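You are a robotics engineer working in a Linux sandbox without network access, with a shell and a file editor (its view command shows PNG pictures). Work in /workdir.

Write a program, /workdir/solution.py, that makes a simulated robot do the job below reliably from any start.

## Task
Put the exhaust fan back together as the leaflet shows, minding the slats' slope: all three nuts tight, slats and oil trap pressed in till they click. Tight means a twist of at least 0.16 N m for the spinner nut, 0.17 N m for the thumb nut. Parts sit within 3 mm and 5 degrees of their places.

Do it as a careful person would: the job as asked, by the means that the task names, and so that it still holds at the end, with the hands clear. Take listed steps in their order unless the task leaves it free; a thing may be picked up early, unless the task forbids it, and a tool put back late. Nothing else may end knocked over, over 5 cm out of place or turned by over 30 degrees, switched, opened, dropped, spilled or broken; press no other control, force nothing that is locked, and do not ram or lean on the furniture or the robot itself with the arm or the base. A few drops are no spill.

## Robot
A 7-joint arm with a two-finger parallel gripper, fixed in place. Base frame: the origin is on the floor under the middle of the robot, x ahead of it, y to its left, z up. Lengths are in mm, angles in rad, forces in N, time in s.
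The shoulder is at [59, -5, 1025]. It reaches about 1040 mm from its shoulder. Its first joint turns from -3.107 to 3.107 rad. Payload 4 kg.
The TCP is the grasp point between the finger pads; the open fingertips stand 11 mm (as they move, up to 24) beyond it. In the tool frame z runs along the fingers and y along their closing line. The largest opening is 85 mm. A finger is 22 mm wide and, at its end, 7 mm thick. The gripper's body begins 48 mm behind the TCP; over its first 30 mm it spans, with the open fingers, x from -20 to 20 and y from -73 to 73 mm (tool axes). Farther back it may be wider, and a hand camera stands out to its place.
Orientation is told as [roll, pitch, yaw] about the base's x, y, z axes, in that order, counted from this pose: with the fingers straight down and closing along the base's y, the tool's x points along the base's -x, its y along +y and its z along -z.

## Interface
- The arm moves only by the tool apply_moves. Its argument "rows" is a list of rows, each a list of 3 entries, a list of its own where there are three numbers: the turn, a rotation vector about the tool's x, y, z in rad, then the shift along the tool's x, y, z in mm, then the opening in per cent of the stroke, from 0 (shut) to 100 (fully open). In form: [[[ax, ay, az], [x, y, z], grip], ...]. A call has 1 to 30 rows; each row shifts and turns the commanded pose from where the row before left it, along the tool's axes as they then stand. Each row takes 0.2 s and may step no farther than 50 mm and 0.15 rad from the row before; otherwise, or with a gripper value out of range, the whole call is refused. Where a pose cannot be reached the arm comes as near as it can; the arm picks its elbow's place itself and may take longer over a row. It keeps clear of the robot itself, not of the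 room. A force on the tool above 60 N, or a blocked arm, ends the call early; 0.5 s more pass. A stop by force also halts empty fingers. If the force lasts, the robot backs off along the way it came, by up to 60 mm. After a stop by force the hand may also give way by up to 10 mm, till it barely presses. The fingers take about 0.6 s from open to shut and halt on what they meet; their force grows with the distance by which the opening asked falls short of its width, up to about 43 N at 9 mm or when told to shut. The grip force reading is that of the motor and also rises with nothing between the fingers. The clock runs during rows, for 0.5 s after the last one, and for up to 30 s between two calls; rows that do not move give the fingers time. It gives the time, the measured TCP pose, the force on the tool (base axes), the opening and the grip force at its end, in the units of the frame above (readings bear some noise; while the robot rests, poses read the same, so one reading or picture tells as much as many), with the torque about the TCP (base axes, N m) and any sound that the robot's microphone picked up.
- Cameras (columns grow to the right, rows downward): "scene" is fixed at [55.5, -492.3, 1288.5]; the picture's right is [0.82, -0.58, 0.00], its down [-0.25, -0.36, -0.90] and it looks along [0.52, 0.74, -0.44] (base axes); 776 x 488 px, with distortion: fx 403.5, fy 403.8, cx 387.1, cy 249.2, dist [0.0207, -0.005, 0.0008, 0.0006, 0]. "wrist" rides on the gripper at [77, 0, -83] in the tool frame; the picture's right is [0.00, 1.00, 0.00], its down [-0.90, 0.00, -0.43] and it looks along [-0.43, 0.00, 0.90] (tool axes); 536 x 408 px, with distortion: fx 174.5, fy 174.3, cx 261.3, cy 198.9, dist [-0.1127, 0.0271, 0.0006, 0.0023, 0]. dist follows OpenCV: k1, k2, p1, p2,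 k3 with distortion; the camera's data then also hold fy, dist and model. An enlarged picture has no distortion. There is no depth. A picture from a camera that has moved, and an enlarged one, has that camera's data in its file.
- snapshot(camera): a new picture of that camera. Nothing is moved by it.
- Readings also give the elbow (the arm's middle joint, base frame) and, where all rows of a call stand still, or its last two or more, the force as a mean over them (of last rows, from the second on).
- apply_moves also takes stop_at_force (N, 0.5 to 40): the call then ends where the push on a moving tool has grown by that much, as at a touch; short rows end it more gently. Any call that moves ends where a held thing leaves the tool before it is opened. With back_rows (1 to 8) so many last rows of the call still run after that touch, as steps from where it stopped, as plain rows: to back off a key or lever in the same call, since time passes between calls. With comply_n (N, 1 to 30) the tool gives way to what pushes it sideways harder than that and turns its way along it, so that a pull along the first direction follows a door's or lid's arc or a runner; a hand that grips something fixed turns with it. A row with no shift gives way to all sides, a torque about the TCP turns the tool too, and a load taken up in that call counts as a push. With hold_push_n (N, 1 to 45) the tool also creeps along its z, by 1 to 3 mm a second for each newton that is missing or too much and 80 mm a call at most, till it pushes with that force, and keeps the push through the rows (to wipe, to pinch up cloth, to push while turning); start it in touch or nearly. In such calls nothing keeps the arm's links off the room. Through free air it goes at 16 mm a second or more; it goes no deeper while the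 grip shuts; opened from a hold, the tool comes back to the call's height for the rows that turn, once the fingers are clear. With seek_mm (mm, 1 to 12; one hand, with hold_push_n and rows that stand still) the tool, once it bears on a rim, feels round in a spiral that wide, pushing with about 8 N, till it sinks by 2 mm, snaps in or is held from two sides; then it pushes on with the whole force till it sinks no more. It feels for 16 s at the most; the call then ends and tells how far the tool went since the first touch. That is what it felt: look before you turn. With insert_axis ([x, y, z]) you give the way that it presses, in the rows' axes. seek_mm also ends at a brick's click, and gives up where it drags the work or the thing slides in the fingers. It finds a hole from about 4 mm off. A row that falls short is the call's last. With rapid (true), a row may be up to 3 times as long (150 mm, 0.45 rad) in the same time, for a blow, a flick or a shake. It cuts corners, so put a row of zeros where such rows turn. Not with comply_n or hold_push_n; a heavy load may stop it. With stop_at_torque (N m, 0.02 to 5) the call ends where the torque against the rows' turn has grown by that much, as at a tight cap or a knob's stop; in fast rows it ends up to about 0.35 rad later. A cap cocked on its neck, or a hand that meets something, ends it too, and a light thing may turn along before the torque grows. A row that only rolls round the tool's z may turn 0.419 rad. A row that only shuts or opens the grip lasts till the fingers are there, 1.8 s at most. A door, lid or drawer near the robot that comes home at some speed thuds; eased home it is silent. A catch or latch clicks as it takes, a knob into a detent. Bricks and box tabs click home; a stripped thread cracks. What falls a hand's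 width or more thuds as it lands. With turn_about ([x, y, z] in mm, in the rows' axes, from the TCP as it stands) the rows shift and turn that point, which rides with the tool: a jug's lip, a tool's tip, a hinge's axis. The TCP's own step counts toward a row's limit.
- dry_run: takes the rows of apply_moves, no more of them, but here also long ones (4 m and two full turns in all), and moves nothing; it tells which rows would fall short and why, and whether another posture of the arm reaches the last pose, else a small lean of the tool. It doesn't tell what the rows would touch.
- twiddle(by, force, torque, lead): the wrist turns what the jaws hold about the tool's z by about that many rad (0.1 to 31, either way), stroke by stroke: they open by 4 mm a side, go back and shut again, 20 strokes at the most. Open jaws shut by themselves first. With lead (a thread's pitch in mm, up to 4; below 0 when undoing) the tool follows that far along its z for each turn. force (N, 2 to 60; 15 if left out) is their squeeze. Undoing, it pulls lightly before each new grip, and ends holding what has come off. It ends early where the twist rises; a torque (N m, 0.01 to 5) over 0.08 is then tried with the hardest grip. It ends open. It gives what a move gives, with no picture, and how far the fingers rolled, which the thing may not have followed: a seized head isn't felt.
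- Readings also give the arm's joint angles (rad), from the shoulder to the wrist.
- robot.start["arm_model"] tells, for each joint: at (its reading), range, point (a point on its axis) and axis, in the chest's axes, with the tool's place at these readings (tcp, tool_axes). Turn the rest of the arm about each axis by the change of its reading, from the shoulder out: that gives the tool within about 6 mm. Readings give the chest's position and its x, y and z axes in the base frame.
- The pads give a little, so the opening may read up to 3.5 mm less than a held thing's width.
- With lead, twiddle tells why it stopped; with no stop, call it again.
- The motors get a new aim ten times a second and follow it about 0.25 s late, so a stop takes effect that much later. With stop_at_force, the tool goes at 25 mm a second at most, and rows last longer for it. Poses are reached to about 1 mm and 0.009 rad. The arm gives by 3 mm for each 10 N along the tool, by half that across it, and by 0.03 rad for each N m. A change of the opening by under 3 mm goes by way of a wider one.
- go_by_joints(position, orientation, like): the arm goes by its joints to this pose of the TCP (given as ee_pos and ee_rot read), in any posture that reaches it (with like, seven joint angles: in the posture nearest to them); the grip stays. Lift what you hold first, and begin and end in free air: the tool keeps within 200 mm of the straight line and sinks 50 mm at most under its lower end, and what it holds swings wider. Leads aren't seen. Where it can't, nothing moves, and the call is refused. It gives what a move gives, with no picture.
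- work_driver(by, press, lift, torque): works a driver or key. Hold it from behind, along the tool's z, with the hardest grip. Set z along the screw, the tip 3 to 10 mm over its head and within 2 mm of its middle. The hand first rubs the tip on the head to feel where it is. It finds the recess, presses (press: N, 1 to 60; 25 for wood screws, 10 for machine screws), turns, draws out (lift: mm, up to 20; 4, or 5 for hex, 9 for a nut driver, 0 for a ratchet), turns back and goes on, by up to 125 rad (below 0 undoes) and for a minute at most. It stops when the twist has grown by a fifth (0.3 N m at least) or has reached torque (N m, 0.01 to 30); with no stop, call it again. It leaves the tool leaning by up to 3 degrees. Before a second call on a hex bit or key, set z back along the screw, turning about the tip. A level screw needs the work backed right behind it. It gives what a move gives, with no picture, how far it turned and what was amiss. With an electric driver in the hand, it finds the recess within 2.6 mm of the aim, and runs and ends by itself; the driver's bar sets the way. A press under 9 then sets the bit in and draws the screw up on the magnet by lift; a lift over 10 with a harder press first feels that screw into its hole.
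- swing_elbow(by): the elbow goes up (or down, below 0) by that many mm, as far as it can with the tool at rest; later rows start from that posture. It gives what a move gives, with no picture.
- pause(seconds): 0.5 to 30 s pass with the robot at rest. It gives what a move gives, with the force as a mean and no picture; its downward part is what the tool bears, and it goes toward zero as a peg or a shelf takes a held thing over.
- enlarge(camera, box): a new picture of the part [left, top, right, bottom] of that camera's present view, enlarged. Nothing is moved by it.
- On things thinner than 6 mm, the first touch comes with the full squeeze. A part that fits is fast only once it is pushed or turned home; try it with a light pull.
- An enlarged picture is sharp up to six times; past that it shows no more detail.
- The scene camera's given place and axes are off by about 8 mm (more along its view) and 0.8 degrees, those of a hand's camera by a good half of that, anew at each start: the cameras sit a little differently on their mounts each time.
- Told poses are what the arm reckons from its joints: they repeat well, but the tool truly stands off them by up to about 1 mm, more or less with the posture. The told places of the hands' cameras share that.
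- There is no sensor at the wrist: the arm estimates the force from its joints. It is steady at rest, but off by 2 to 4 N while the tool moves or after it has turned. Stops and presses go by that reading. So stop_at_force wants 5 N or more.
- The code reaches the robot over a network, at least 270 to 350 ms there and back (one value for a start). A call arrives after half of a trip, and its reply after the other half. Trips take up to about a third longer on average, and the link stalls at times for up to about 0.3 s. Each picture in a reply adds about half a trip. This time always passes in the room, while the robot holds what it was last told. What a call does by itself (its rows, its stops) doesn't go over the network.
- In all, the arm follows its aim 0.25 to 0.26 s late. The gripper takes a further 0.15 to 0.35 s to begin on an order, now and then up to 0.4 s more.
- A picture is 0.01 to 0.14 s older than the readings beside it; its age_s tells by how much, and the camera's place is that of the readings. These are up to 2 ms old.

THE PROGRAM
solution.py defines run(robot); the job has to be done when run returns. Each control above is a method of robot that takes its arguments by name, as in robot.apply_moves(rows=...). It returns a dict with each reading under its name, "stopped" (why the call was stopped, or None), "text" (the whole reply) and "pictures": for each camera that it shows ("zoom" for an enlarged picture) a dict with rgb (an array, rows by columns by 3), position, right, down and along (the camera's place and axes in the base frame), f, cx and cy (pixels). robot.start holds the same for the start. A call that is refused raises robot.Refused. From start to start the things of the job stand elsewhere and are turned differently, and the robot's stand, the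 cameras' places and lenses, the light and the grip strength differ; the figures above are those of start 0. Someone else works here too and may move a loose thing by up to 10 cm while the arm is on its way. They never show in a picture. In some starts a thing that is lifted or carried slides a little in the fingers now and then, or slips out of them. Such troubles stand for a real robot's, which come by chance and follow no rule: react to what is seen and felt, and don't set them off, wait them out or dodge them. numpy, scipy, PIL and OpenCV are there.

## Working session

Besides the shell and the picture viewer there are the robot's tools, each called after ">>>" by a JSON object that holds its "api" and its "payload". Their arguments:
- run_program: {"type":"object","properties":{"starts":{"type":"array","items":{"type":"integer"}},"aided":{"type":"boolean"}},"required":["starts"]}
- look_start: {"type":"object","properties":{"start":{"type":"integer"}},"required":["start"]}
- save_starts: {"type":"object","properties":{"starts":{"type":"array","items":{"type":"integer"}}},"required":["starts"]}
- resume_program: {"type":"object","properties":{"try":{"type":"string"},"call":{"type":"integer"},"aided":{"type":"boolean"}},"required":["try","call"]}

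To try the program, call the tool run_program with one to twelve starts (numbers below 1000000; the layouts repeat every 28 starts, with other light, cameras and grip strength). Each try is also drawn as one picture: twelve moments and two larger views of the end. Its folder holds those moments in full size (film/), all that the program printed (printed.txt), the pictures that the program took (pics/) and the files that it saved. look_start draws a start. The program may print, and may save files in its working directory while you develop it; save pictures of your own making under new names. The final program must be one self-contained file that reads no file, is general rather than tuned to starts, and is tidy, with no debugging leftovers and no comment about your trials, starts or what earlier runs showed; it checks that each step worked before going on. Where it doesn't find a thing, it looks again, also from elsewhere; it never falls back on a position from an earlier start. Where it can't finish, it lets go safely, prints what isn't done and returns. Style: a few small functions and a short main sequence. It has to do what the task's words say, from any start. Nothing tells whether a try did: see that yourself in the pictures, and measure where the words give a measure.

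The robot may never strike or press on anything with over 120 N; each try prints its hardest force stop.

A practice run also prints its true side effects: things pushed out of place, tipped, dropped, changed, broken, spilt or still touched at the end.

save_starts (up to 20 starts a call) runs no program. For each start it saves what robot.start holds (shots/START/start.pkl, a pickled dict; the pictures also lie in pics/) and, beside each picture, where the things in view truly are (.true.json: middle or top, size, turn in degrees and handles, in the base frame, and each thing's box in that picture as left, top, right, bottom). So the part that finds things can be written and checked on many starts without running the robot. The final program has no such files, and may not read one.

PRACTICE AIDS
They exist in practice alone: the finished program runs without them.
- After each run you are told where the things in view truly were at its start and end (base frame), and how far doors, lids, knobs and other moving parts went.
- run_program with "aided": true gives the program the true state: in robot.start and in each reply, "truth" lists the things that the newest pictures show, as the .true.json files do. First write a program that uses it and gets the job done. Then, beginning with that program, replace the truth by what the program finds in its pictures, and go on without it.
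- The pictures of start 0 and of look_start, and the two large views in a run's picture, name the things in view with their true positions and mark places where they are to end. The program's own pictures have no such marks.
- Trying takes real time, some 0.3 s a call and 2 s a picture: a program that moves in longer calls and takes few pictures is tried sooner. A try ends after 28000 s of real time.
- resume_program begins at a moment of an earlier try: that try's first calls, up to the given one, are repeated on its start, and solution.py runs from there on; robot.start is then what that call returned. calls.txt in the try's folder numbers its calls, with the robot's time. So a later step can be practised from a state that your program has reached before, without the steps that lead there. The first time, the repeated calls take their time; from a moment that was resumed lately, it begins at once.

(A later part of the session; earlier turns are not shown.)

View /workdir/view/a.png

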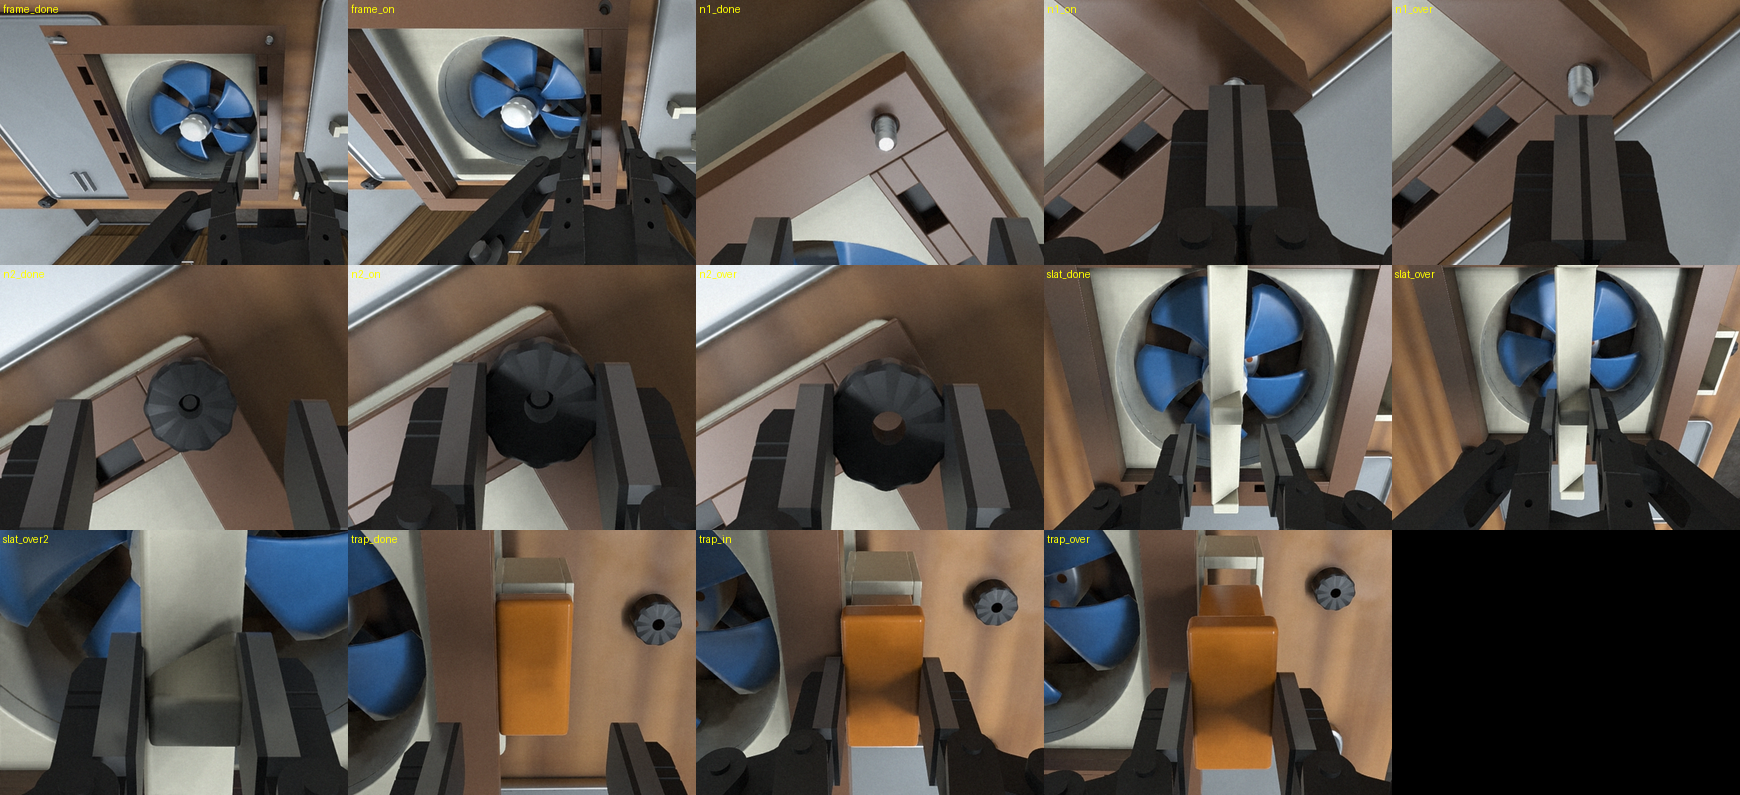

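```bash
cd /workdir && ls && ls src dev runs && wc -l src/* dev/* && cat src/a_geom.py src/b_arm.py
```

```text
dev
pics
runs
shots
solution.py
src
start0
view
dev:
base.py
cal0.py
devlib.py
dims.py
e1.py
e2.py
e3.py
e4.py
e5.py
e6.py
meas.py
meas2.py
mk.sh
mont.py
off.py

runs:
003_start6
004_start0
005_start0
006_start0
007_start0
008_start0
009_start24
010_start24
011_start24
012_start24
013_start24

src:
a_geom.py
b_arm.py
c_shapes.py
d_parts.py
e_eye.py
   59 src/a_geom.py
   90 src/b_arm.py
   69 src/c_shapes.py
   20 src/d_parts.py
  125 src/e_eye.py
   68 dev/base.py
   34 dev/cal0.py
   57 dev/devlib.py
   40 dev/dims.py
   37 dev/e1.py
   35 dev/e2.py
   39 dev/e3.py
   20 dev/e4.py
   13 dev/e5.py
   46 dev/e6.py
   61 dev/meas.py
   25 dev/meas2.py
    2 dev/mk.sh
   13 dev/mont.py
   23 dev/off.py
  876 total
"""Puts the exhaust fan together in the order of its leaflet.

Poses are 4 x 4 matrices in the base frame; lengths are in mm, angles in rad.
"""
import cv2
import numpy as np
from numpy import pi
from numpy.linalg import inv, norm
from scipy.spatial.transform import Rotation


class Trouble(Exception):
    """A step did not go as it should."""


# ---------------------------------------------------------------- geometry

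def shift(x=0.0, y=0.0, z=0.0):
    pose = np.eye(4)
    pose[:3, 3] = x, y, z
    return pose


def turn(x=0.0, y=0.0, z=0.0):
    pose = np.eye(4)
    pose[:3, :3] = cv2.Rodrigues(np.array([x, y, z], float))[0]
    return pose


def rotvec(pose):
    return Rotation.from_matrix(pose[:3, :3]).as_rotvec()


def place(pose):
    return pose[:3, 3]


def apply(pose, points):
    return np.asarray(points) @ pose[:3, :3].T + place(pose)


def raised(pose, by):
    return shift(z=by) @ pose


def wrap(angle):
    return (angle + pi) % (2 * pi) - pi


def lean_and_yaw(pose):
    """Splits an orientation into a turn about the vertical and, after it, a lean off the vertical."""
    x, y, z = pose[:3, 2]
    lean = np.array([-y, x, 0]) * np.arctan2(np.hypot(x, y), z) / max(np.hypot(x, y), 1e-9)
    level = turn(*-lean) @ pose
    return lean, np.arctan2(level[1, 0], level[0, 0])


DOWN = turn(x=pi)


# ---------------------------------------------------------------- the arm

SHOULDER = np.array([60.0, 0.0, 1025.0])
UPPER_ARM, FOREARM, HAND = 420.7, 314.4, 309.5
STROKE = 85.0


def fingertip(opening):
    """How far the fingertips stand beyond the TCP."""
    return np.sqrt(57.15 ** 2 - (opening / 2 - 5.5) ** 2) - 32.9


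def bearing(point):
    return np.arctan2(point[1] - SHOULDER[1], point[0] - SHOULDER[0])


def spin(tool):
    """The tool's turn away from the middle of the last joint's range."""
    return wrap(lean_and_yaw(tool @ DOWN)[1] - bearing(place(tool)))


def reachable(tool):
    """Whether the arm, elbow up, gets to this pose with some room left in every joint."""
    wrist = apply(tool, [0, 0, -HAND])
    span = norm(wrist - SHOULDER)
    if not 260 < span < 731 or abs(spin(tool)) > 2.5:
        return False
    elbow = np.arccos((span ** 2 - UPPER_ARM ** 2 - FOREARM ** 2) / (2 * UPPER_ARM * FOREARM))
    pitch = (np.arccos((wrist[2] - SHOULDER[2]) / span)
             + np.arctan2(UPPER_ARM * np.sin(elbow), FOREARM + UPPER_ARM * np.cos(elbow)))
    x, y, z = (inv(turn(z=bearing(wrist)) @ turn(y=pitch)) @ tool)[:3, 2]
    return 0.25 < np.arccos(z) < 1.97 and abs(np.arctan2(y, x)) < 1.5


def way(start, end, step, last_joint):
    """Poses along a straight line, turning the way round that the last joint allows."""
    (lean0, yaw0), (lean1, _) = lean_and_yaw(start @ DOWN), lean_and_yaw(end @ DOWN)
    swing = (spin(end) - last_joint - wrap(spin(start) - last_joint)
             + bearing(place(end)) - bearing(place(start)))
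    path = place(end) - place(start)
    count = int(max(norm(path) / step, (abs(swing) + norm(lean1 - lean0)) / 0.14)) + 1
    return [shift(*place(start) + s * path) @ turn(*lean0 + s * (lean1 - lean0)) @ turn(z=yaw0 + s * swing) @ DOWN
            for s in np.arange(1, count + 1) / count]


class Arm:
    """Moves the tool and keeps the last readings."""

    def __init__(self, robot):
        self.robot = robot
        self.width = robot.start["opening"]
        self.read(robot.start)

    def read(self, reply):
        self.reply = reply
        roll, pitch, yaw = reply["ee_rot"]
        self.pose = shift(*reply["ee_pos"]) @ turn(z=yaw) @ turn(y=pitch) @ turn(x=roll) @ turn(y=pi)
        self.force = np.array(reply.get("mean force", reply["wrist_force"]))
        self.opening = reply["opening"]
        return reply["stopped"]

    def follow(self, poses, rest=2, **options):
        """Goes through the poses, one a row, and rests; gives the reason if it was stopped."""
        poses = [self.pose, *poses]
        steps = [inv(a) @ b for a, b in zip(poses, poses[1:])] + [np.eye(4)] * rest
        grip = float(np.clip(100 * self.width / STROKE, 0, 100))
        rows = [[rotvec(step).tolist(), place(step).tolist(), grip] for step in steps]
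        for first in range(0, len(rows), 30):
            stopped = self.read(self.robot.apply_moves(rows=rows[first:first + 30], **options))
            if stopped:
                return stopped
        return None

    def move(self, *goals, step=35, **options):
        poses, last_joint = [self.pose], self.reply["joint angles"][6]
        for goal in goals:
            poses += way(poses[-1], goal, step, last_joint)
            last_joint = spin(goal)
        return self.follow(poses[1:], **options)

    def travel(self, goal, height):
        """Up to the height, across, and down to the goal."""
        ends = [raised(pose, height - pose[2, 3]) for pose in (self.pose, goal) if pose[2, 3] < height]
        return self.move(*ends, goal)

    def jaws(self, width):
        self.width = width
        self.follow([], rest=3)
```

```bash
cd /workdir && cat src/c_shapes.py src/d_parts.py src/e_eye.py dev/devlib.py dev/mk.sh
```

```text
# ---------------------------------------------------------------- shapes

def line(a, b, gap=3.0):
    """Points along an edge, each with the edge's direction."""
    a, b = np.array(a, float), np.array(b, float)
    count = max(1, int(norm(b - a) / gap))
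    return np.array([[a + (b - a) * (i + 1) / (count + 1), (b - a) / norm(b - a)] for i in range(count)])


def circle(radius, z, x=0.0, y=0.0, count=40):
    return np.array([[[x + radius * np.cos(a), y + radius * np.sin(a), z], [-np.sin(a), np.cos(a), 0]]
                     for a in np.arange(count) * 2 * pi / count])


def rectangle(half_x, half_y, z, x=0.0, y=0.0, gap=3.0):
    corners = [(x + i * half_x, y + j * half_y, z) for i, j in ((-1, -1), (1, -1), (1, 1), (-1, 1))]
    return np.concatenate([line(corners[k - 1], corners[k], gap) for k in range(4)])


class Solid:
    """A convex body, given by its bounding planes and the points along its edges."""

    def __init__(self, planes, edges):
        self.planes, self.edges = np.array(planes, float), np.concatenate(edges)

    def at(self, pose):
        return Solid(self.planes @ inv(pose), [moved(pose, self.edges)])

    def distance(self, points):
        return (points @ self.planes[:, :3].T + self.planes[:, 3]).max(axis=-1)

    def hides(self, points, eye, margin=-0.25):
        """Which of the points lie in the solid or behind it, seen from the eye."""
        out = points @ self.planes[:, :3].T + self.planes[:, 3] - margin
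        rate = (eye - points) @ self.planes[:, :3].T + 1e-9
        enter = np.where(rate < 0, -out / rate, 0).max(axis=1)
        leave = np.where(rate > 0, -out / rate, 1).min(axis=1)
        return np.maximum(enter, 0) < np.minimum(leave, 1)


def moved(pose, edges):
    return np.stack([apply(pose, edges[:, 0]), edges[:, 1] @ pose[:3, :3].T], axis=1)


def block(half_x, half_y, low, high, x=0.0, y=0.0, gap=3.0):
    planes = [[1, 0, 0, -x - half_x], [-1, 0, 0, x - half_x], [0, 1, 0, -y - half_y], [0, -1, 0, y - half_y],
              [0, 0, 1, -high], [0, 0, -1, low]]
    posts = [line((x + i, y + j, low), (x + i, y + j, high), gap)
             for i in (-half_x, half_x) for j in (-half_y, half_y)]
    return Solid(planes, [rectangle(half_x, half_y, z, x, y, gap) for z in (low, high)] + posts)


def drum(radius, low, high, x=0.0, y=0.0):
    sides = [[np.cos(a), np.sin(a), 0, -radius - x * np.cos(a) - y * np.sin(a)] for a in np.arange(24) * pi / 12]
    return Solid(sides + [[0, 0, 1, -high], [0, 0, -1, low]], [circle(radius, z, x, y) for z in (low, high)])


def gripper(opening):
    """The pads, the fingers' links and the gripper's body, in the tool frame."""
    tip, inner = fingertip(opening), opening / 2
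    solids = [block(20, 73, -78, -48, gap=8), block(42, 65, -130, -78, gap=8)]
    for side in (-1, 1):
        solids += [block(11, 3.7, tip - 38, tip, y=side * (inner + 3.7)),
                   block(8, 4, tip - 38, tip - 12, y=side * (inner + 11), gap=6),
                   block(19.5, 10, -48, tip - 38, y=side * (inner + 11), gap=8),
                   block(14, 10, -48, tip - 44, y=side * (inner + 28), gap=8)]
    return solids


class Shape:
    """A part: its solids, and the edges by which a camera knows it. Its origin is under its middle."""

    def __init__(self, name, solids, marks=(), hidden=()):
        self.name, self.solids = name, [*solids, *hidden]
        self.edges = np.concatenate([solid.edges for solid in solids] + list(marks))

    def seen_from(self, pose, eye):
        """The edges that the part doesn't hide itself."""
        eye = apply(inv(pose), eye)
        return self.edges[~np.any([solid.hides(self.edges[:, 0], eye) for solid in self.solids], axis=0)]


FLANGE = 84.0
POCKET = shift(y=-119.4)
HOUSING = Shape("housing", [], [circle(77.8, FLANGE, count=90), rectangle(104.7, 104.7, FLANGE, gap=8),
                                rectangle(25.3, 11.3, FLANGE, y=-119.4)],
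                [block(105, 105, 0, FLANGE), block(31, 14.5, 50, FLANGE, y=-119.4)])


# ---------------------------------------------------------------- seeing

def camera_pose(picture):
    pose = shift(*picture["position"])
    axes = np.stack([picture["right"], picture["down"], picture["along"]], axis=1)
    pose[:3, :3] = Rotation.from_matrix(axes).as_matrix()
    return pose


class Eye:
    """The hand camera. Its mount is the told one until it has been calibrated."""

    def __init__(self, arm):
        self.arm, self.lens = arm, arm.robot.start["pictures"]["wrist"]
        self.told = self.mount = inv(arm.pose) @ camera_pose(self.lens)

    def look(self, point, half):
        """An enlarged picture that reaches that far round the point."""
        lens = self.lens
        rows, columns = lens["rgb"].shape[:2]
        spot = apply(inv(self.arm.pose @ self.mount), point)
        spot[2] = max(spot[2], 50)
        matrix = np.array([[lens["f"], 0, lens["cx"]], [0, lens.get("fy", lens["f"]), lens["cy"]], [0, 0, 1]])
        span = np.array([0, half * norm(spot) / spot[2], 0])
        top, bottom = cv2.projectPoints(np.array([spot - span, spot + span]), np.zeros(3), np.zeros(3), matrix,
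                                        np.array(lens.get("dist", np.zeros(5)), float))[0][:, 0]
        size = np.array([columns, rows]) * np.clip(abs(bottom[1] - top[1]) / rows, 1 / 6, 1)
        corner = np.clip((top + bottom - size) / 2, 0, [columns, rows] - size)
        reply = self.arm.robot.enlarge(camera="wrist", box=[int(v) for v in (*corner, *corner + size)])
        return View(self, reply["pictures"]["zoom"], self.arm.opening)


class View:
    """A picture, with the pose of the tool that it was taken from."""

    def __init__(self, eye, picture, opening):
        self.eye, self.tool = eye, camera_pose(picture) @ inv(eye.told)
        self.focal, self.centre = picture["f"], np.array([picture["cx"], picture["cy"]])
        self.image = cv2.GaussianBlur(picture["rgb"].astype(np.float32), (0, 0), 0.8)
        self.size = np.array(self.image.shape[1::-1])
        self.fingers = [solid.at(self.tool) for solid in gripper(opening)]

    @property
    def camera(self):
        return self.tool @ self.eye.mount

    def pixels(self, points):
        points = apply(inv(self.camera), points)
        return points[..., :2] / np.maximum(points[..., 2:], 1) * self.focal + self.centre

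    def rays(self, pixels):
        flat = (pixels - self.centre) / self.focal
        return np.concatenate([flat, np.ones_like(flat[..., :1])], axis=-1) @ self.camera[:3, :3].T

    def shows(self, points):
        """Which points are in the picture and not behind the fingers."""
        pixels = self.pixels(points)
        behind = [solid.hides(points, place(self.camera), margin=1.0) for solid in self.fingers]
        return np.all((pixels > 3) & (pixels < self.size - 4), axis=1) & ~np.any(behind, axis=0)

    def colours(self, pixels):
        pixels = pixels.astype(np.float32)
        return cv2.remap(self.image, pixels[..., 0], pixels[..., 1], cv2.INTER_LINEAR, None, cv2.BORDER_REPLICATE)

    def nearest_edges(self, edges, reach):
        """For each edge point, the normal of the plane through the camera and the picture's edge near it,
        and that edge's contrast."""
        pixels = self.pixels(edges[:, 0])
        along = self.pixels(edges[:, 0] + 0.1 * edges[:, 1]) - pixels + 1e-9
        along /= norm(along, axis=1, keepdims=True)
        across = along[:, ::-1] * [-1, 1]
        reach = max(2.0, reach * self.focal / norm(edges[:, 0] - place(self.camera), axis=1).mean())
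        offsets = np.arange(-int(reach) - 2, int(reach) + 3)
        probes = pixels[:, None] + offsets[:, None] * across[:, None]
        profile = np.mean([self.colours(probes + k * along[:, None]) for k in (-3, -1.5, 0, 1.5, 3)], axis=0)
        slope = norm(profile[:, 2:] - profile[:, :-2], axis=2)
        left, mid, right = slope[:, :-2], slope[:, 1:-1], slope[:, 2:]
        peaks = np.where((mid >= left) & (mid >= right), mid, 0)
        best = np.arange(len(edges)), (np.sqrt(peaks) * np.exp(-0.5 * (offsets[2:-2] / reach) ** 2)).argmax(axis=1)
        fine = (right[best] - left[best]) / np.maximum(4 * mid[best] - 2 * left[best] - 2 * right[best], 1e-3)
        found = pixels + (offsets[2:-2][best[1]] + np.clip(fine, -0.5, 0.5))[:, None] * across
        normals = np.cross(self.rays(found), self.rays(found + along))
        return normals / norm(normals, axis=1, keepdims=True), peaks[best]


def nudged(pose, change):
    """The pose shifted, and turned about its own origin, along the base's axes."""
    return shift(*place(pose) + change[:3]) @ turn(*change[3:]) @ shift(*-place(pose)) @ pose


def difference(pose, other):
    return np.r_[place(pose) - place(other), rotvec(pose @ inv(other))]


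def edge_equations(shape, pose, view, reach):
    """Linear equations, in pixels, for the change of the part's pose and of the camera's mount."""
    edges = moved(pose, shape.seen_from(pose, place(view.camera)))
    edges = edges[view.shows(edges[:, 0])]
    if len(edges) == 0:
        return np.zeros((0, 14))
    normals, contrast = view.nearest_edges(edges, reach)
    sight = edges[:, 0] - place(view.camera)
    normals *= view.focal / norm(sight, axis=1, keepdims=True)
    axes = view.camera[:3, :3]
    return np.c_[normals, np.cross(edges[:, 0] - place(pose), normals), -normals @ axes,
                 -np.cross(sight, normals) @ axes, -(normals * sight).sum(axis=1), np.clip((contrast - 2) / 6, 0, 1)]


def refine(shape, guess, views, spread, reaches=(2, 1, 0.5, 0.5), mount_spread=(0,) * 6):
    """Draws the shape's edges onto those of the pictures; gives its pose and the share of edges that agree."""
    pose, spread = guess, np.r_[spread, mount_spread] + 1e-7
    for reach in reaches:
        table = np.concatenate([edge_equations(shape, pose, view, reach) for view in views])
        slopes, misses, trust = table[:, :12] * spread, table[:, 12], table[:, 13]
        prior = np.r_[difference(guess, pose), np.zeros(6)] / spread
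        change = np.zeros(12)
        for scale in 0.6 + reach * np.array([4, 2, 1, 0.5, 0.25, 0, 0]):
            weights = trust / (1 + ((misses - slopes @ change) / scale) ** 2) ** 2
            change = np.linalg.solve(slopes.T * weights @ slopes + np.eye(12), slopes.T * weights @ misses + prior)
        change *= spread
        pose = nudged(pose, change[:6])
        views[0].eye.mount = views[0].eye.mount @ shift(*change[6:9]) @ turn(*change[9:])
    return pose, np.sum(trust * (abs(misses) < 1.2)) / max(len(trust), 20)


import pickle, time
np.set_printoptions(precision=2, suppress=True, linewidth=200)
STD = {'text','t','ee_pos','ee_rot','wrist_force','torque','opening','finger_force','joint angles','elbow','chest position','chest axes','truth','pictures','mean force'}
def extra(r):
    return [l for l in r['text'].split('\n') if l.split(':')[0] not in STD and not l.startswith('joints allow')]
def say(arm, tag):
    r = arm.reply
    print(tag, r['t'], r['ee_pos'], r['ee_rot'], 'F', arm.force, 'T', r['torque'], 'op', r['opening'], r['finger_force'], extra(r))
def truth(r, name):
    return [t for t in r['truth'] if t['name'] == name]
def tt(r, name):
    return [(t['centre'], t['yaw'], t['tilt']) for t in truth(r, name)]
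def tool_at(p, yaw, tilt=0.0):
    return shift(*p) @ turn(z=yaw) @ turn(y=-tilt) @ DOWN
MOUNT = np.array([[0,-0.9026,-0.4304,77],[1,0,0,0],[0,-0.4304,0.9026,-83],[0,0,0,1.]])
def shot(arm, name, target, half):
    c = apply(inv(arm.pose @ MOUNT), target); w = dict(f=174.5,cx=261,cy=199)
    x, y = c[:2] / c[2]; r2 = x*x+y*y; g = 1 - .1127*r2 + .0271*r2*r2
    u, v = 174.5*x*g + 261, 174.5*y*g + 199
    hh = max(34, half * 174.5 / c[2]); hw = hh * 536 / 408
    r = arm.robot.enlarge(camera='wrist', box=[int(max(0,u - hw)), int(max(0,v - hh)), int(min(536,u + hw)), int(min(408,v + hh))])
    pic = r['pictures']['zoom']
    cv2.imwrite(name + '.png', pic['rgb'][:, :, ::-1])
    pickle.dump({k: v for k, v in pic.items() if k != 'rgb'} | {'tool': arm.pose, 'opening': arm.opening}, open(name + '.pkl', 'wb'))
    return r
class Rec:
    "records every reply, for replay"
    def __init__(s, robot):
        s.r = robot; s.start = robot.start; s.Refused = robot.Refused; s.f = open('log.pkl', 'wb'); s.n = 0; s.last = robot.start
        pickle.dump(('start', {}, robot.start), s.f)
    def __getattr__(s, name):
        def call(**kw):
            r = getattr(s.r, name)(**kw); s.n += 1; s.last = r
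            pickle.dump((name, kw, r), s.f); s.f.flush()
            return r
        return call
def cam_at(eye, target, dist, yaw, pitch=0.0, tilt=0.0, side=0.0):
    "tool with that yaw and tilt; the target is seen pitch toward the tool's -x and side toward its y"
    T = turn(z=yaw) @ turn(y=-tilt) @ DOWN
    d = apply(turn(z=yaw), [-np.tan(pitch), np.tan(side), -1]); d /= norm(d)
    return shift(*np.array(target) - d * dist - apply(T, place(eye.mount))) @ T
def keep(view, name, robot):
    pickle.dump((robot.last['pictures']['zoom'], view.eye.told, view.eye.mount, view.eye.arm.opening), open(name + '.pkl', 'wb'))
    cv2.imwrite(name + '.png', robot.last['pictures']['zoom']['rgb'][:, :, ::-1]); return view
H24 = shift(583.86,130.76,740.25)@turn(z=np.radians(-90.357))
def pick(a, p, yaw, w, tipz, name, tilt=0, gap=16):
    a.width = w + gap
    T = tool_at([*p, tipz], yaw, tilt) @ shift(z=-fingertip(w))
    a.travel(raised(T,40), 900); a.move(raised(T,40))
    a.move(T, step=5); say(a, name+' down')
    a.jaws(0); say(a, name+' grip')
    a.move(raised(a.pose, 50),step=10); say(a, name+' up')
def settle(a,T):
    for i in range(4):
        a.move(T); d=difference(a.pose,T)
        if norm(d[:2])<0.3 and abs(d[5])<0.003: break
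#!/bin/sh
cd /workdir; cat src/[a-e]_*.py dev/devlib.py dev/$1.py > solution.py
```

```bash
cd /workdir && cat dev/e2.py dev/e5.py dev/e6.py dev/off.py dev/mont.py; cat /tmp/summ.py
```

```text
def run(robot):
    robot = Rec(robot); a = Arm(robot); eye = Eye(a)
    h = truth(robot.start,'fan housing')[0]
    H = shift(*h['centre'][:2],740) @ turn(z=np.radians(h['yaw'])) @ shift(y=14.5)
    c = apply(H,[0,0,FLANGE]); b = bearing(c)
    a.travel(tool_at([500,100,1000],0),1000)
    views=[]
    for k,(yaw,pitch,tilt,side,d) in enumerate([(0,0.1,0,0,250),(0,0.1,0,0.55,250),(0,0.1,0,-0.55,250),(0,-0.55,0.65,0,250),(1.57,0.1,0,0,220),(1.57,0.5,-0.4,0,250),(1.57,-0.5,0.6,0,250),(-1.57,0.1,0,0,220),(-1.57,0.5,-0.4,0,250),(-1.57,-0.5,0.6,0,250)]):
        T=cam_at(eye,c,d,b+yaw,pitch,tilt,side)
        if not reachable(T): print('no',k); continue
        a.move(T); views.append(keep(eye.look(c,125),f'cal{k}',robot)); print(k,a.reply['joint angles'],extra(a.reply))
    H,s=refine(HOUSING,H,views,[9,9,9,0,0,.1],(6,4,2,1,.5,.5),[5,5,5,.02,.02,.02])
    print('H',place(H),np.degrees(lean_and_yaw(H)[1]),s,place(inv(eye.told)@eye.mount),rotvec(inv(eye.told)@eye.mount)*1000)
    pickle.dump((H,eye.told,eye.mount),open('cal.pkl','wb'))
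    def tour(n,t,half,d,L):
        for k,(yaw,pitch,tilt) in enumerate(L):
            T=cam_at(eye,t,d,yaw,pitch,tilt)
            if not reachable(T): print('no',n,k); continue
            a.travel(T,900); keep(eye.look(t,half),f'{n}{k}',robot)
    tour('fr',[590,390,760],125,260,[(0,0.1,0),(0,-0.5,0.6),(1.57,-0.5,0.6)])
    tour('fa',[650,300,760],50,170,[(0,0,0),(1.57,0,0)])
    tour('fb',[650,480,760],50,170,[(0,0,0),(0,-0.5,0.6)])
    tour('fc',[530,300,760],50,170,[(0,0,0)])
    tour('fd',[530,480,760],50,170,[(0,0,0)])
    tour('sp',[423,584,745],20,150,[(1,0,0),(1,0.6,0),(1,-0.6,0.8)])
    tour('wa',[504,555,742],20,150,[(1,0,0),(1,-0.6,0.8)])
    tour('tn',[373,220,747],20,150,[(0.5,0,0),(0.5,0.6,0),(0.5,1.1,-0.5)])
    tour('sn',[695,-245,754],25,160,[(-0.3,0,0),(-1.57,0.6,0),(-1.57,1.1,-0.5)])
    tour('ot',[623,-244,766],45,170,[(-0.3,0,0),(-0.3,-0.6,0.8),(-1.57,0.6,0),(-1.57,1.1,-0.5)])
    tour('ro',[652,-118,760],80,190,[(0,0,0),(0,-0.9,1.0),(1.57,-0.9,1.0)])
    y=np.radians(-18)
    tour('sl',[635,-352,758],80,210,[(y+1.57,0,0),(y+1.57,-0.9,1.1),(y-1.57,-0.9,1.1)])
    tour('sm',[635,-352,758],25,150,[(y+1.57,0,0),(y+1.57,-1.2,1.1),(y-1.57,-0.9,1.1)])
    tour('se',[635-85*np.cos(y),-352-85*np.sin(y),758],25,160,[(y,0,0),(y,-1.1,1.1),(y+1.57,-1.2,1.1)])
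    a.travel(tool_at([500,100,950],0),950)
def run(robot):
    print(robot.start['stopped'])
    a = Arm(robot); S=place(H24)[:2]
    def tq(tag):
        r=robot.pause(seconds=1.0); print(tag,r['ee_pos'][2],r['ee_rot'][2],a.reply['torque'][2],r['torque'][2],r['opening'],r['mean force'] if 'mean force' in r else r['wrist_force'],extra(a.reply))
    a.move(tool_at([*S,841],0.8)); tq('open'); tq('open')
    a.jaws(0); tq('shut'); tq('shut')
    for k in range(14):
        a.follow([a.pose@turn(z=0.05 if k<8 else 0.15)]); tq(k)
        if k%4==3:
            r=shot(a,f't{k}',[*S,825],130); print(tt(r,'spinner nut'),tt(r,'fan housing'),tt(r,'fan rotor'))
    r=shot(a,f't{k}',[*S,825],130); print(tt(r,'spinner nut'),tt(r,'fan housing'),tt(r,'fan rotor'))
    a.jaws(45); tq('open')
def run(robot):
    a = Arm(robot); a.width=0
    F=shift(589.45,389.49,743.6)@turn(z=np.radians(-89.93)); g=apply(F,[91.5,0,0])
    G=inv(F)@tool_at([*g[:2],745+fingertip(27)],0.0)
    T=raised(H24,84)@G
    a.move(raised(a.pose,-10),step=1,rest=3); say(a,f'pressed {T[2,3]+27:.1f}')
    r=shot(a,'frame_on',apply(a.pose,[0,-60,20]),100); print(tt(r,'louvre frame'))
    a.move(raised(a.pose,T[2,3]-a.pose[2,3]-1),step=2,rest=3,stop_at_force=15); say(a,f'down {T[2,3]:.1f}')
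    a.jaws(42); a.move(raised(a.pose,60))
    r=shot(a,'frame_done',apply(H24,[0,0,100]),130); print(tt(r,'louvre frame'),tt(r,'fan housing'))
    for name,p,sx,tilt in (('n1',[373.3,218.7],91,0.0),('n2',[363,543],-91,0.45)):
        S=apply(H24,[sx,94,111]); 
        pick(a,p,bearing(p)+(1.2 if tilt else 0),25,743+8*np.sin(tilt),name,tilt)
        T=tool_at(S+[0,0,3+8*np.sin(tilt)],bearing(S)+0.7,tilt)@shift(z=-fingertip(25))
        a.travel(raised(T,15),920); r=shot(a,name+'_over',S+[0,0,15],25); print(tt(r,'thumb nut'),S)
        settle(a,raised(T,3)); say(a,f'z0 {T[2,3]:.1f}'); a.move(raised(a.pose,-7),step=1,rest=3); say(a,'pressed')
        r=shot(a,name+'_on',S+[0,0,5],25); print(tt(r,'thumb nut'))
        if not tilt:
            for k in range(4):
                a.read(robot.twiddle(by=31,force=15,torque=0.28,lead=1.0)); say(a,'tw')
                if a.reply['stopped']: break
        else:
            T=a.pose; about=lambda t:shift(*S)@turn(z=-t)@shift(*-S)
            for k in range(6):
                a.follow([raised(about(t)@T,-t/2/pi) for t in np.linspace(0,1.4,11)[1:]],stop_at_torque=0.3); say(a,'fw')
                a.jaws(36); say(a,'  op'); T=raised(T,-1.4/2/pi)
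                a.follow([about(t)@T for t in np.linspace(1.4,0,11)[1:]]); a.jaws(0); say(a,'  sh')
        a.jaws(40); a.move(raised(a.pose,50))
        r=shot(a,name+'_done',S,25); print(tt(r,'thumb nut'),tt(r,'fan housing'))
    pick(a,[635.05,-352.3],np.radians(-18.3),18,740+18,'slat')
    S=apply(H24,[0,0,100]); T=tool_at(S+[0,0,18+fingertip(18)],np.radians(-90.36))
    a.travel(raised(T,15),930); r=shot(a,'slat_over',S+[0,0,30],75); print(tt(r,'louvre slat'),S); shot(a,'slat_over2',S+[0,0,35],25)
    settle(a,raised(T,3)); say(a,f'z0 {T[2,3]:.1f}')
    for k in range(9):
        a.move(raised(a.pose,-2.5),step=1,rest=3); say(a,'press')
        if a.force[2]>30: break
    a.jaws(32); a.move(raised(a.pose,50)); r=shot(a,'slat_done',S+[0,0,10],75); print(tt(r,'louvre slat'))
    pick(a,[622.7,-245.1],0,27,744+36,'trap')
    S=apply(H24,[0,-119.4,84]); T=tool_at(S+[0,0,36+fingertip(27)],np.radians(-90.36))
    a.travel(raised(T,22),960); r=shot(a,'trap_over',S+[0,0,40],45); print(tt(r,'oil trap'),S)
    settle(a,raised(T,3)); say(a,f'z0 {T[2,3]:.1f}')
    for d in (7,10,10,5,3,3,3,2,2,2):
        a.move(raised(a.pose,-d),step=1,rest=3); say(a,'press')
        if a.force[2]>25: break
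    r=shot(a,'trap_in',S+[0,0,10],45); print(tt(r,'oil trap'))
    a.jaws(40); a.move(raised(a.pose,50)); r=shot(a,'trap_done',S+[0,0,10],45); print(tt(r,'oil trap'))
import glob,pickle,sys,os,time
for f in sorted(glob.glob('/workdir/src/[a-z]_*.py')): exec(compile(open(f).read(),f,'exec'))
from scipy.optimize import least_squares
np.set_printoptions(precision=2,suppress=True,linewidth=200)
class E0: pass
def kept(path):
    pic,told,mount,op=pickle.load(open(path+'.pkl','rb')); e=E0(); e.told=told; e.mount=mount
    c=os.path.dirname(path)+'/cal.pkl'
    if os.path.exists(c): e.mount=pickle.load(open(c,'rb'))[2]
    return View(e,pic,op)
def draw(view,items,label='',gain=1.0):
    im=np.ascontiguousarray(np.clip(view.image[:,:,::-1]*gain,0,255).astype(np.uint8))
    for k,(shape,pose) in enumerate(items):
        E=moved(pose,shape.seen_from(pose,place(view.camera))); E=E[view.shows(E[:,0])]
        for u in view.pixels(E[:,0]): cv2.circle(im,tuple((u*16).astype(int)),10,[(0,255,0),(0,0,255),(255,255,0),(255,0,255)][k%4],-1,cv2.LINE_AA,4)
    im=cv2.copyMakeBorder(im,0,max(0,410-im.shape[0]),0,max(0,538-im.shape[1]),0)[:410,:538].copy()
    cv2.putText(im,label,(3,16),0,0.55,(0,255,255),1,cv2.LINE_AA)
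    return im
def sheet(ims,out='/workdir/view/a.png',cols=3,scale=1.0):
    ims=list(ims)
    while len(ims)%cols: ims.append(0*ims[0])
    m=np.vstack([np.hstack(ims[i:i+cols]) for i in range(0,len(ims),cols)])
    cv2.imwrite(out,cv2.resize(m,None,fx=scale,fy=scale,interpolation=cv2.INTER_AREA))
import sys
from PIL import Image, ImageDraw
out,cols=sys.argv[1],int(sys.argv[2]); fs=sys.argv[3:]
sc=1.0
if fs[0].startswith('x'): sc=float(fs[0][1:]); fs=fs[1:]
ims=[Image.open(f).convert('RGB') for f in fs]
ims=[i.resize((int(i.width*sc),int(i.height*sc)),Image.LANCZOS) for i in ims]
w=max(i.width for i in ims);h=max(i.height for i in ims)
m=Image.new('RGB',(w*cols,h*((len(ims)+cols-1)//cols)))
for k,i in enumerate(ims):
    ImageDraw.Draw(i).text((3,3),fs[k].split('/')[-1][:-4],fill=(255,255,0))
    m.paste(i,((k%cols)*w,(k//cols)*h))
m.save(out)
import json,collections
D=collections.defaultdict(list)
for s in range(28):
    seen=[]
    for cam in ('scene','wrist'):
        for t in json.load(open(f'shots/{s}/pics/000_{cam}.true.json'))['things']:
            key=(t['name'],tuple(t['centre']))
            if key in seen: continue
            seen.append(key); D[t['name']].append((s,t))
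for n,l in D.items():
    print('==',n,len(l),set(tuple(t['size']) for s,t in l))
    out=[]
    for s,t in l:
        if n=='louvre slat' and t['tilt']==0 and abs(t['yaw']+90)<2: continue
        out.append(f"{s}:({t['centre'][0]:.0f},{t['centre'][1]:.0f},{t['centre'][2]:.0f}) y{t['yaw']:.0f}"+(f" T{t['tilt']}" if t['tilt'] else ''))
    print('; '.join(out))
```

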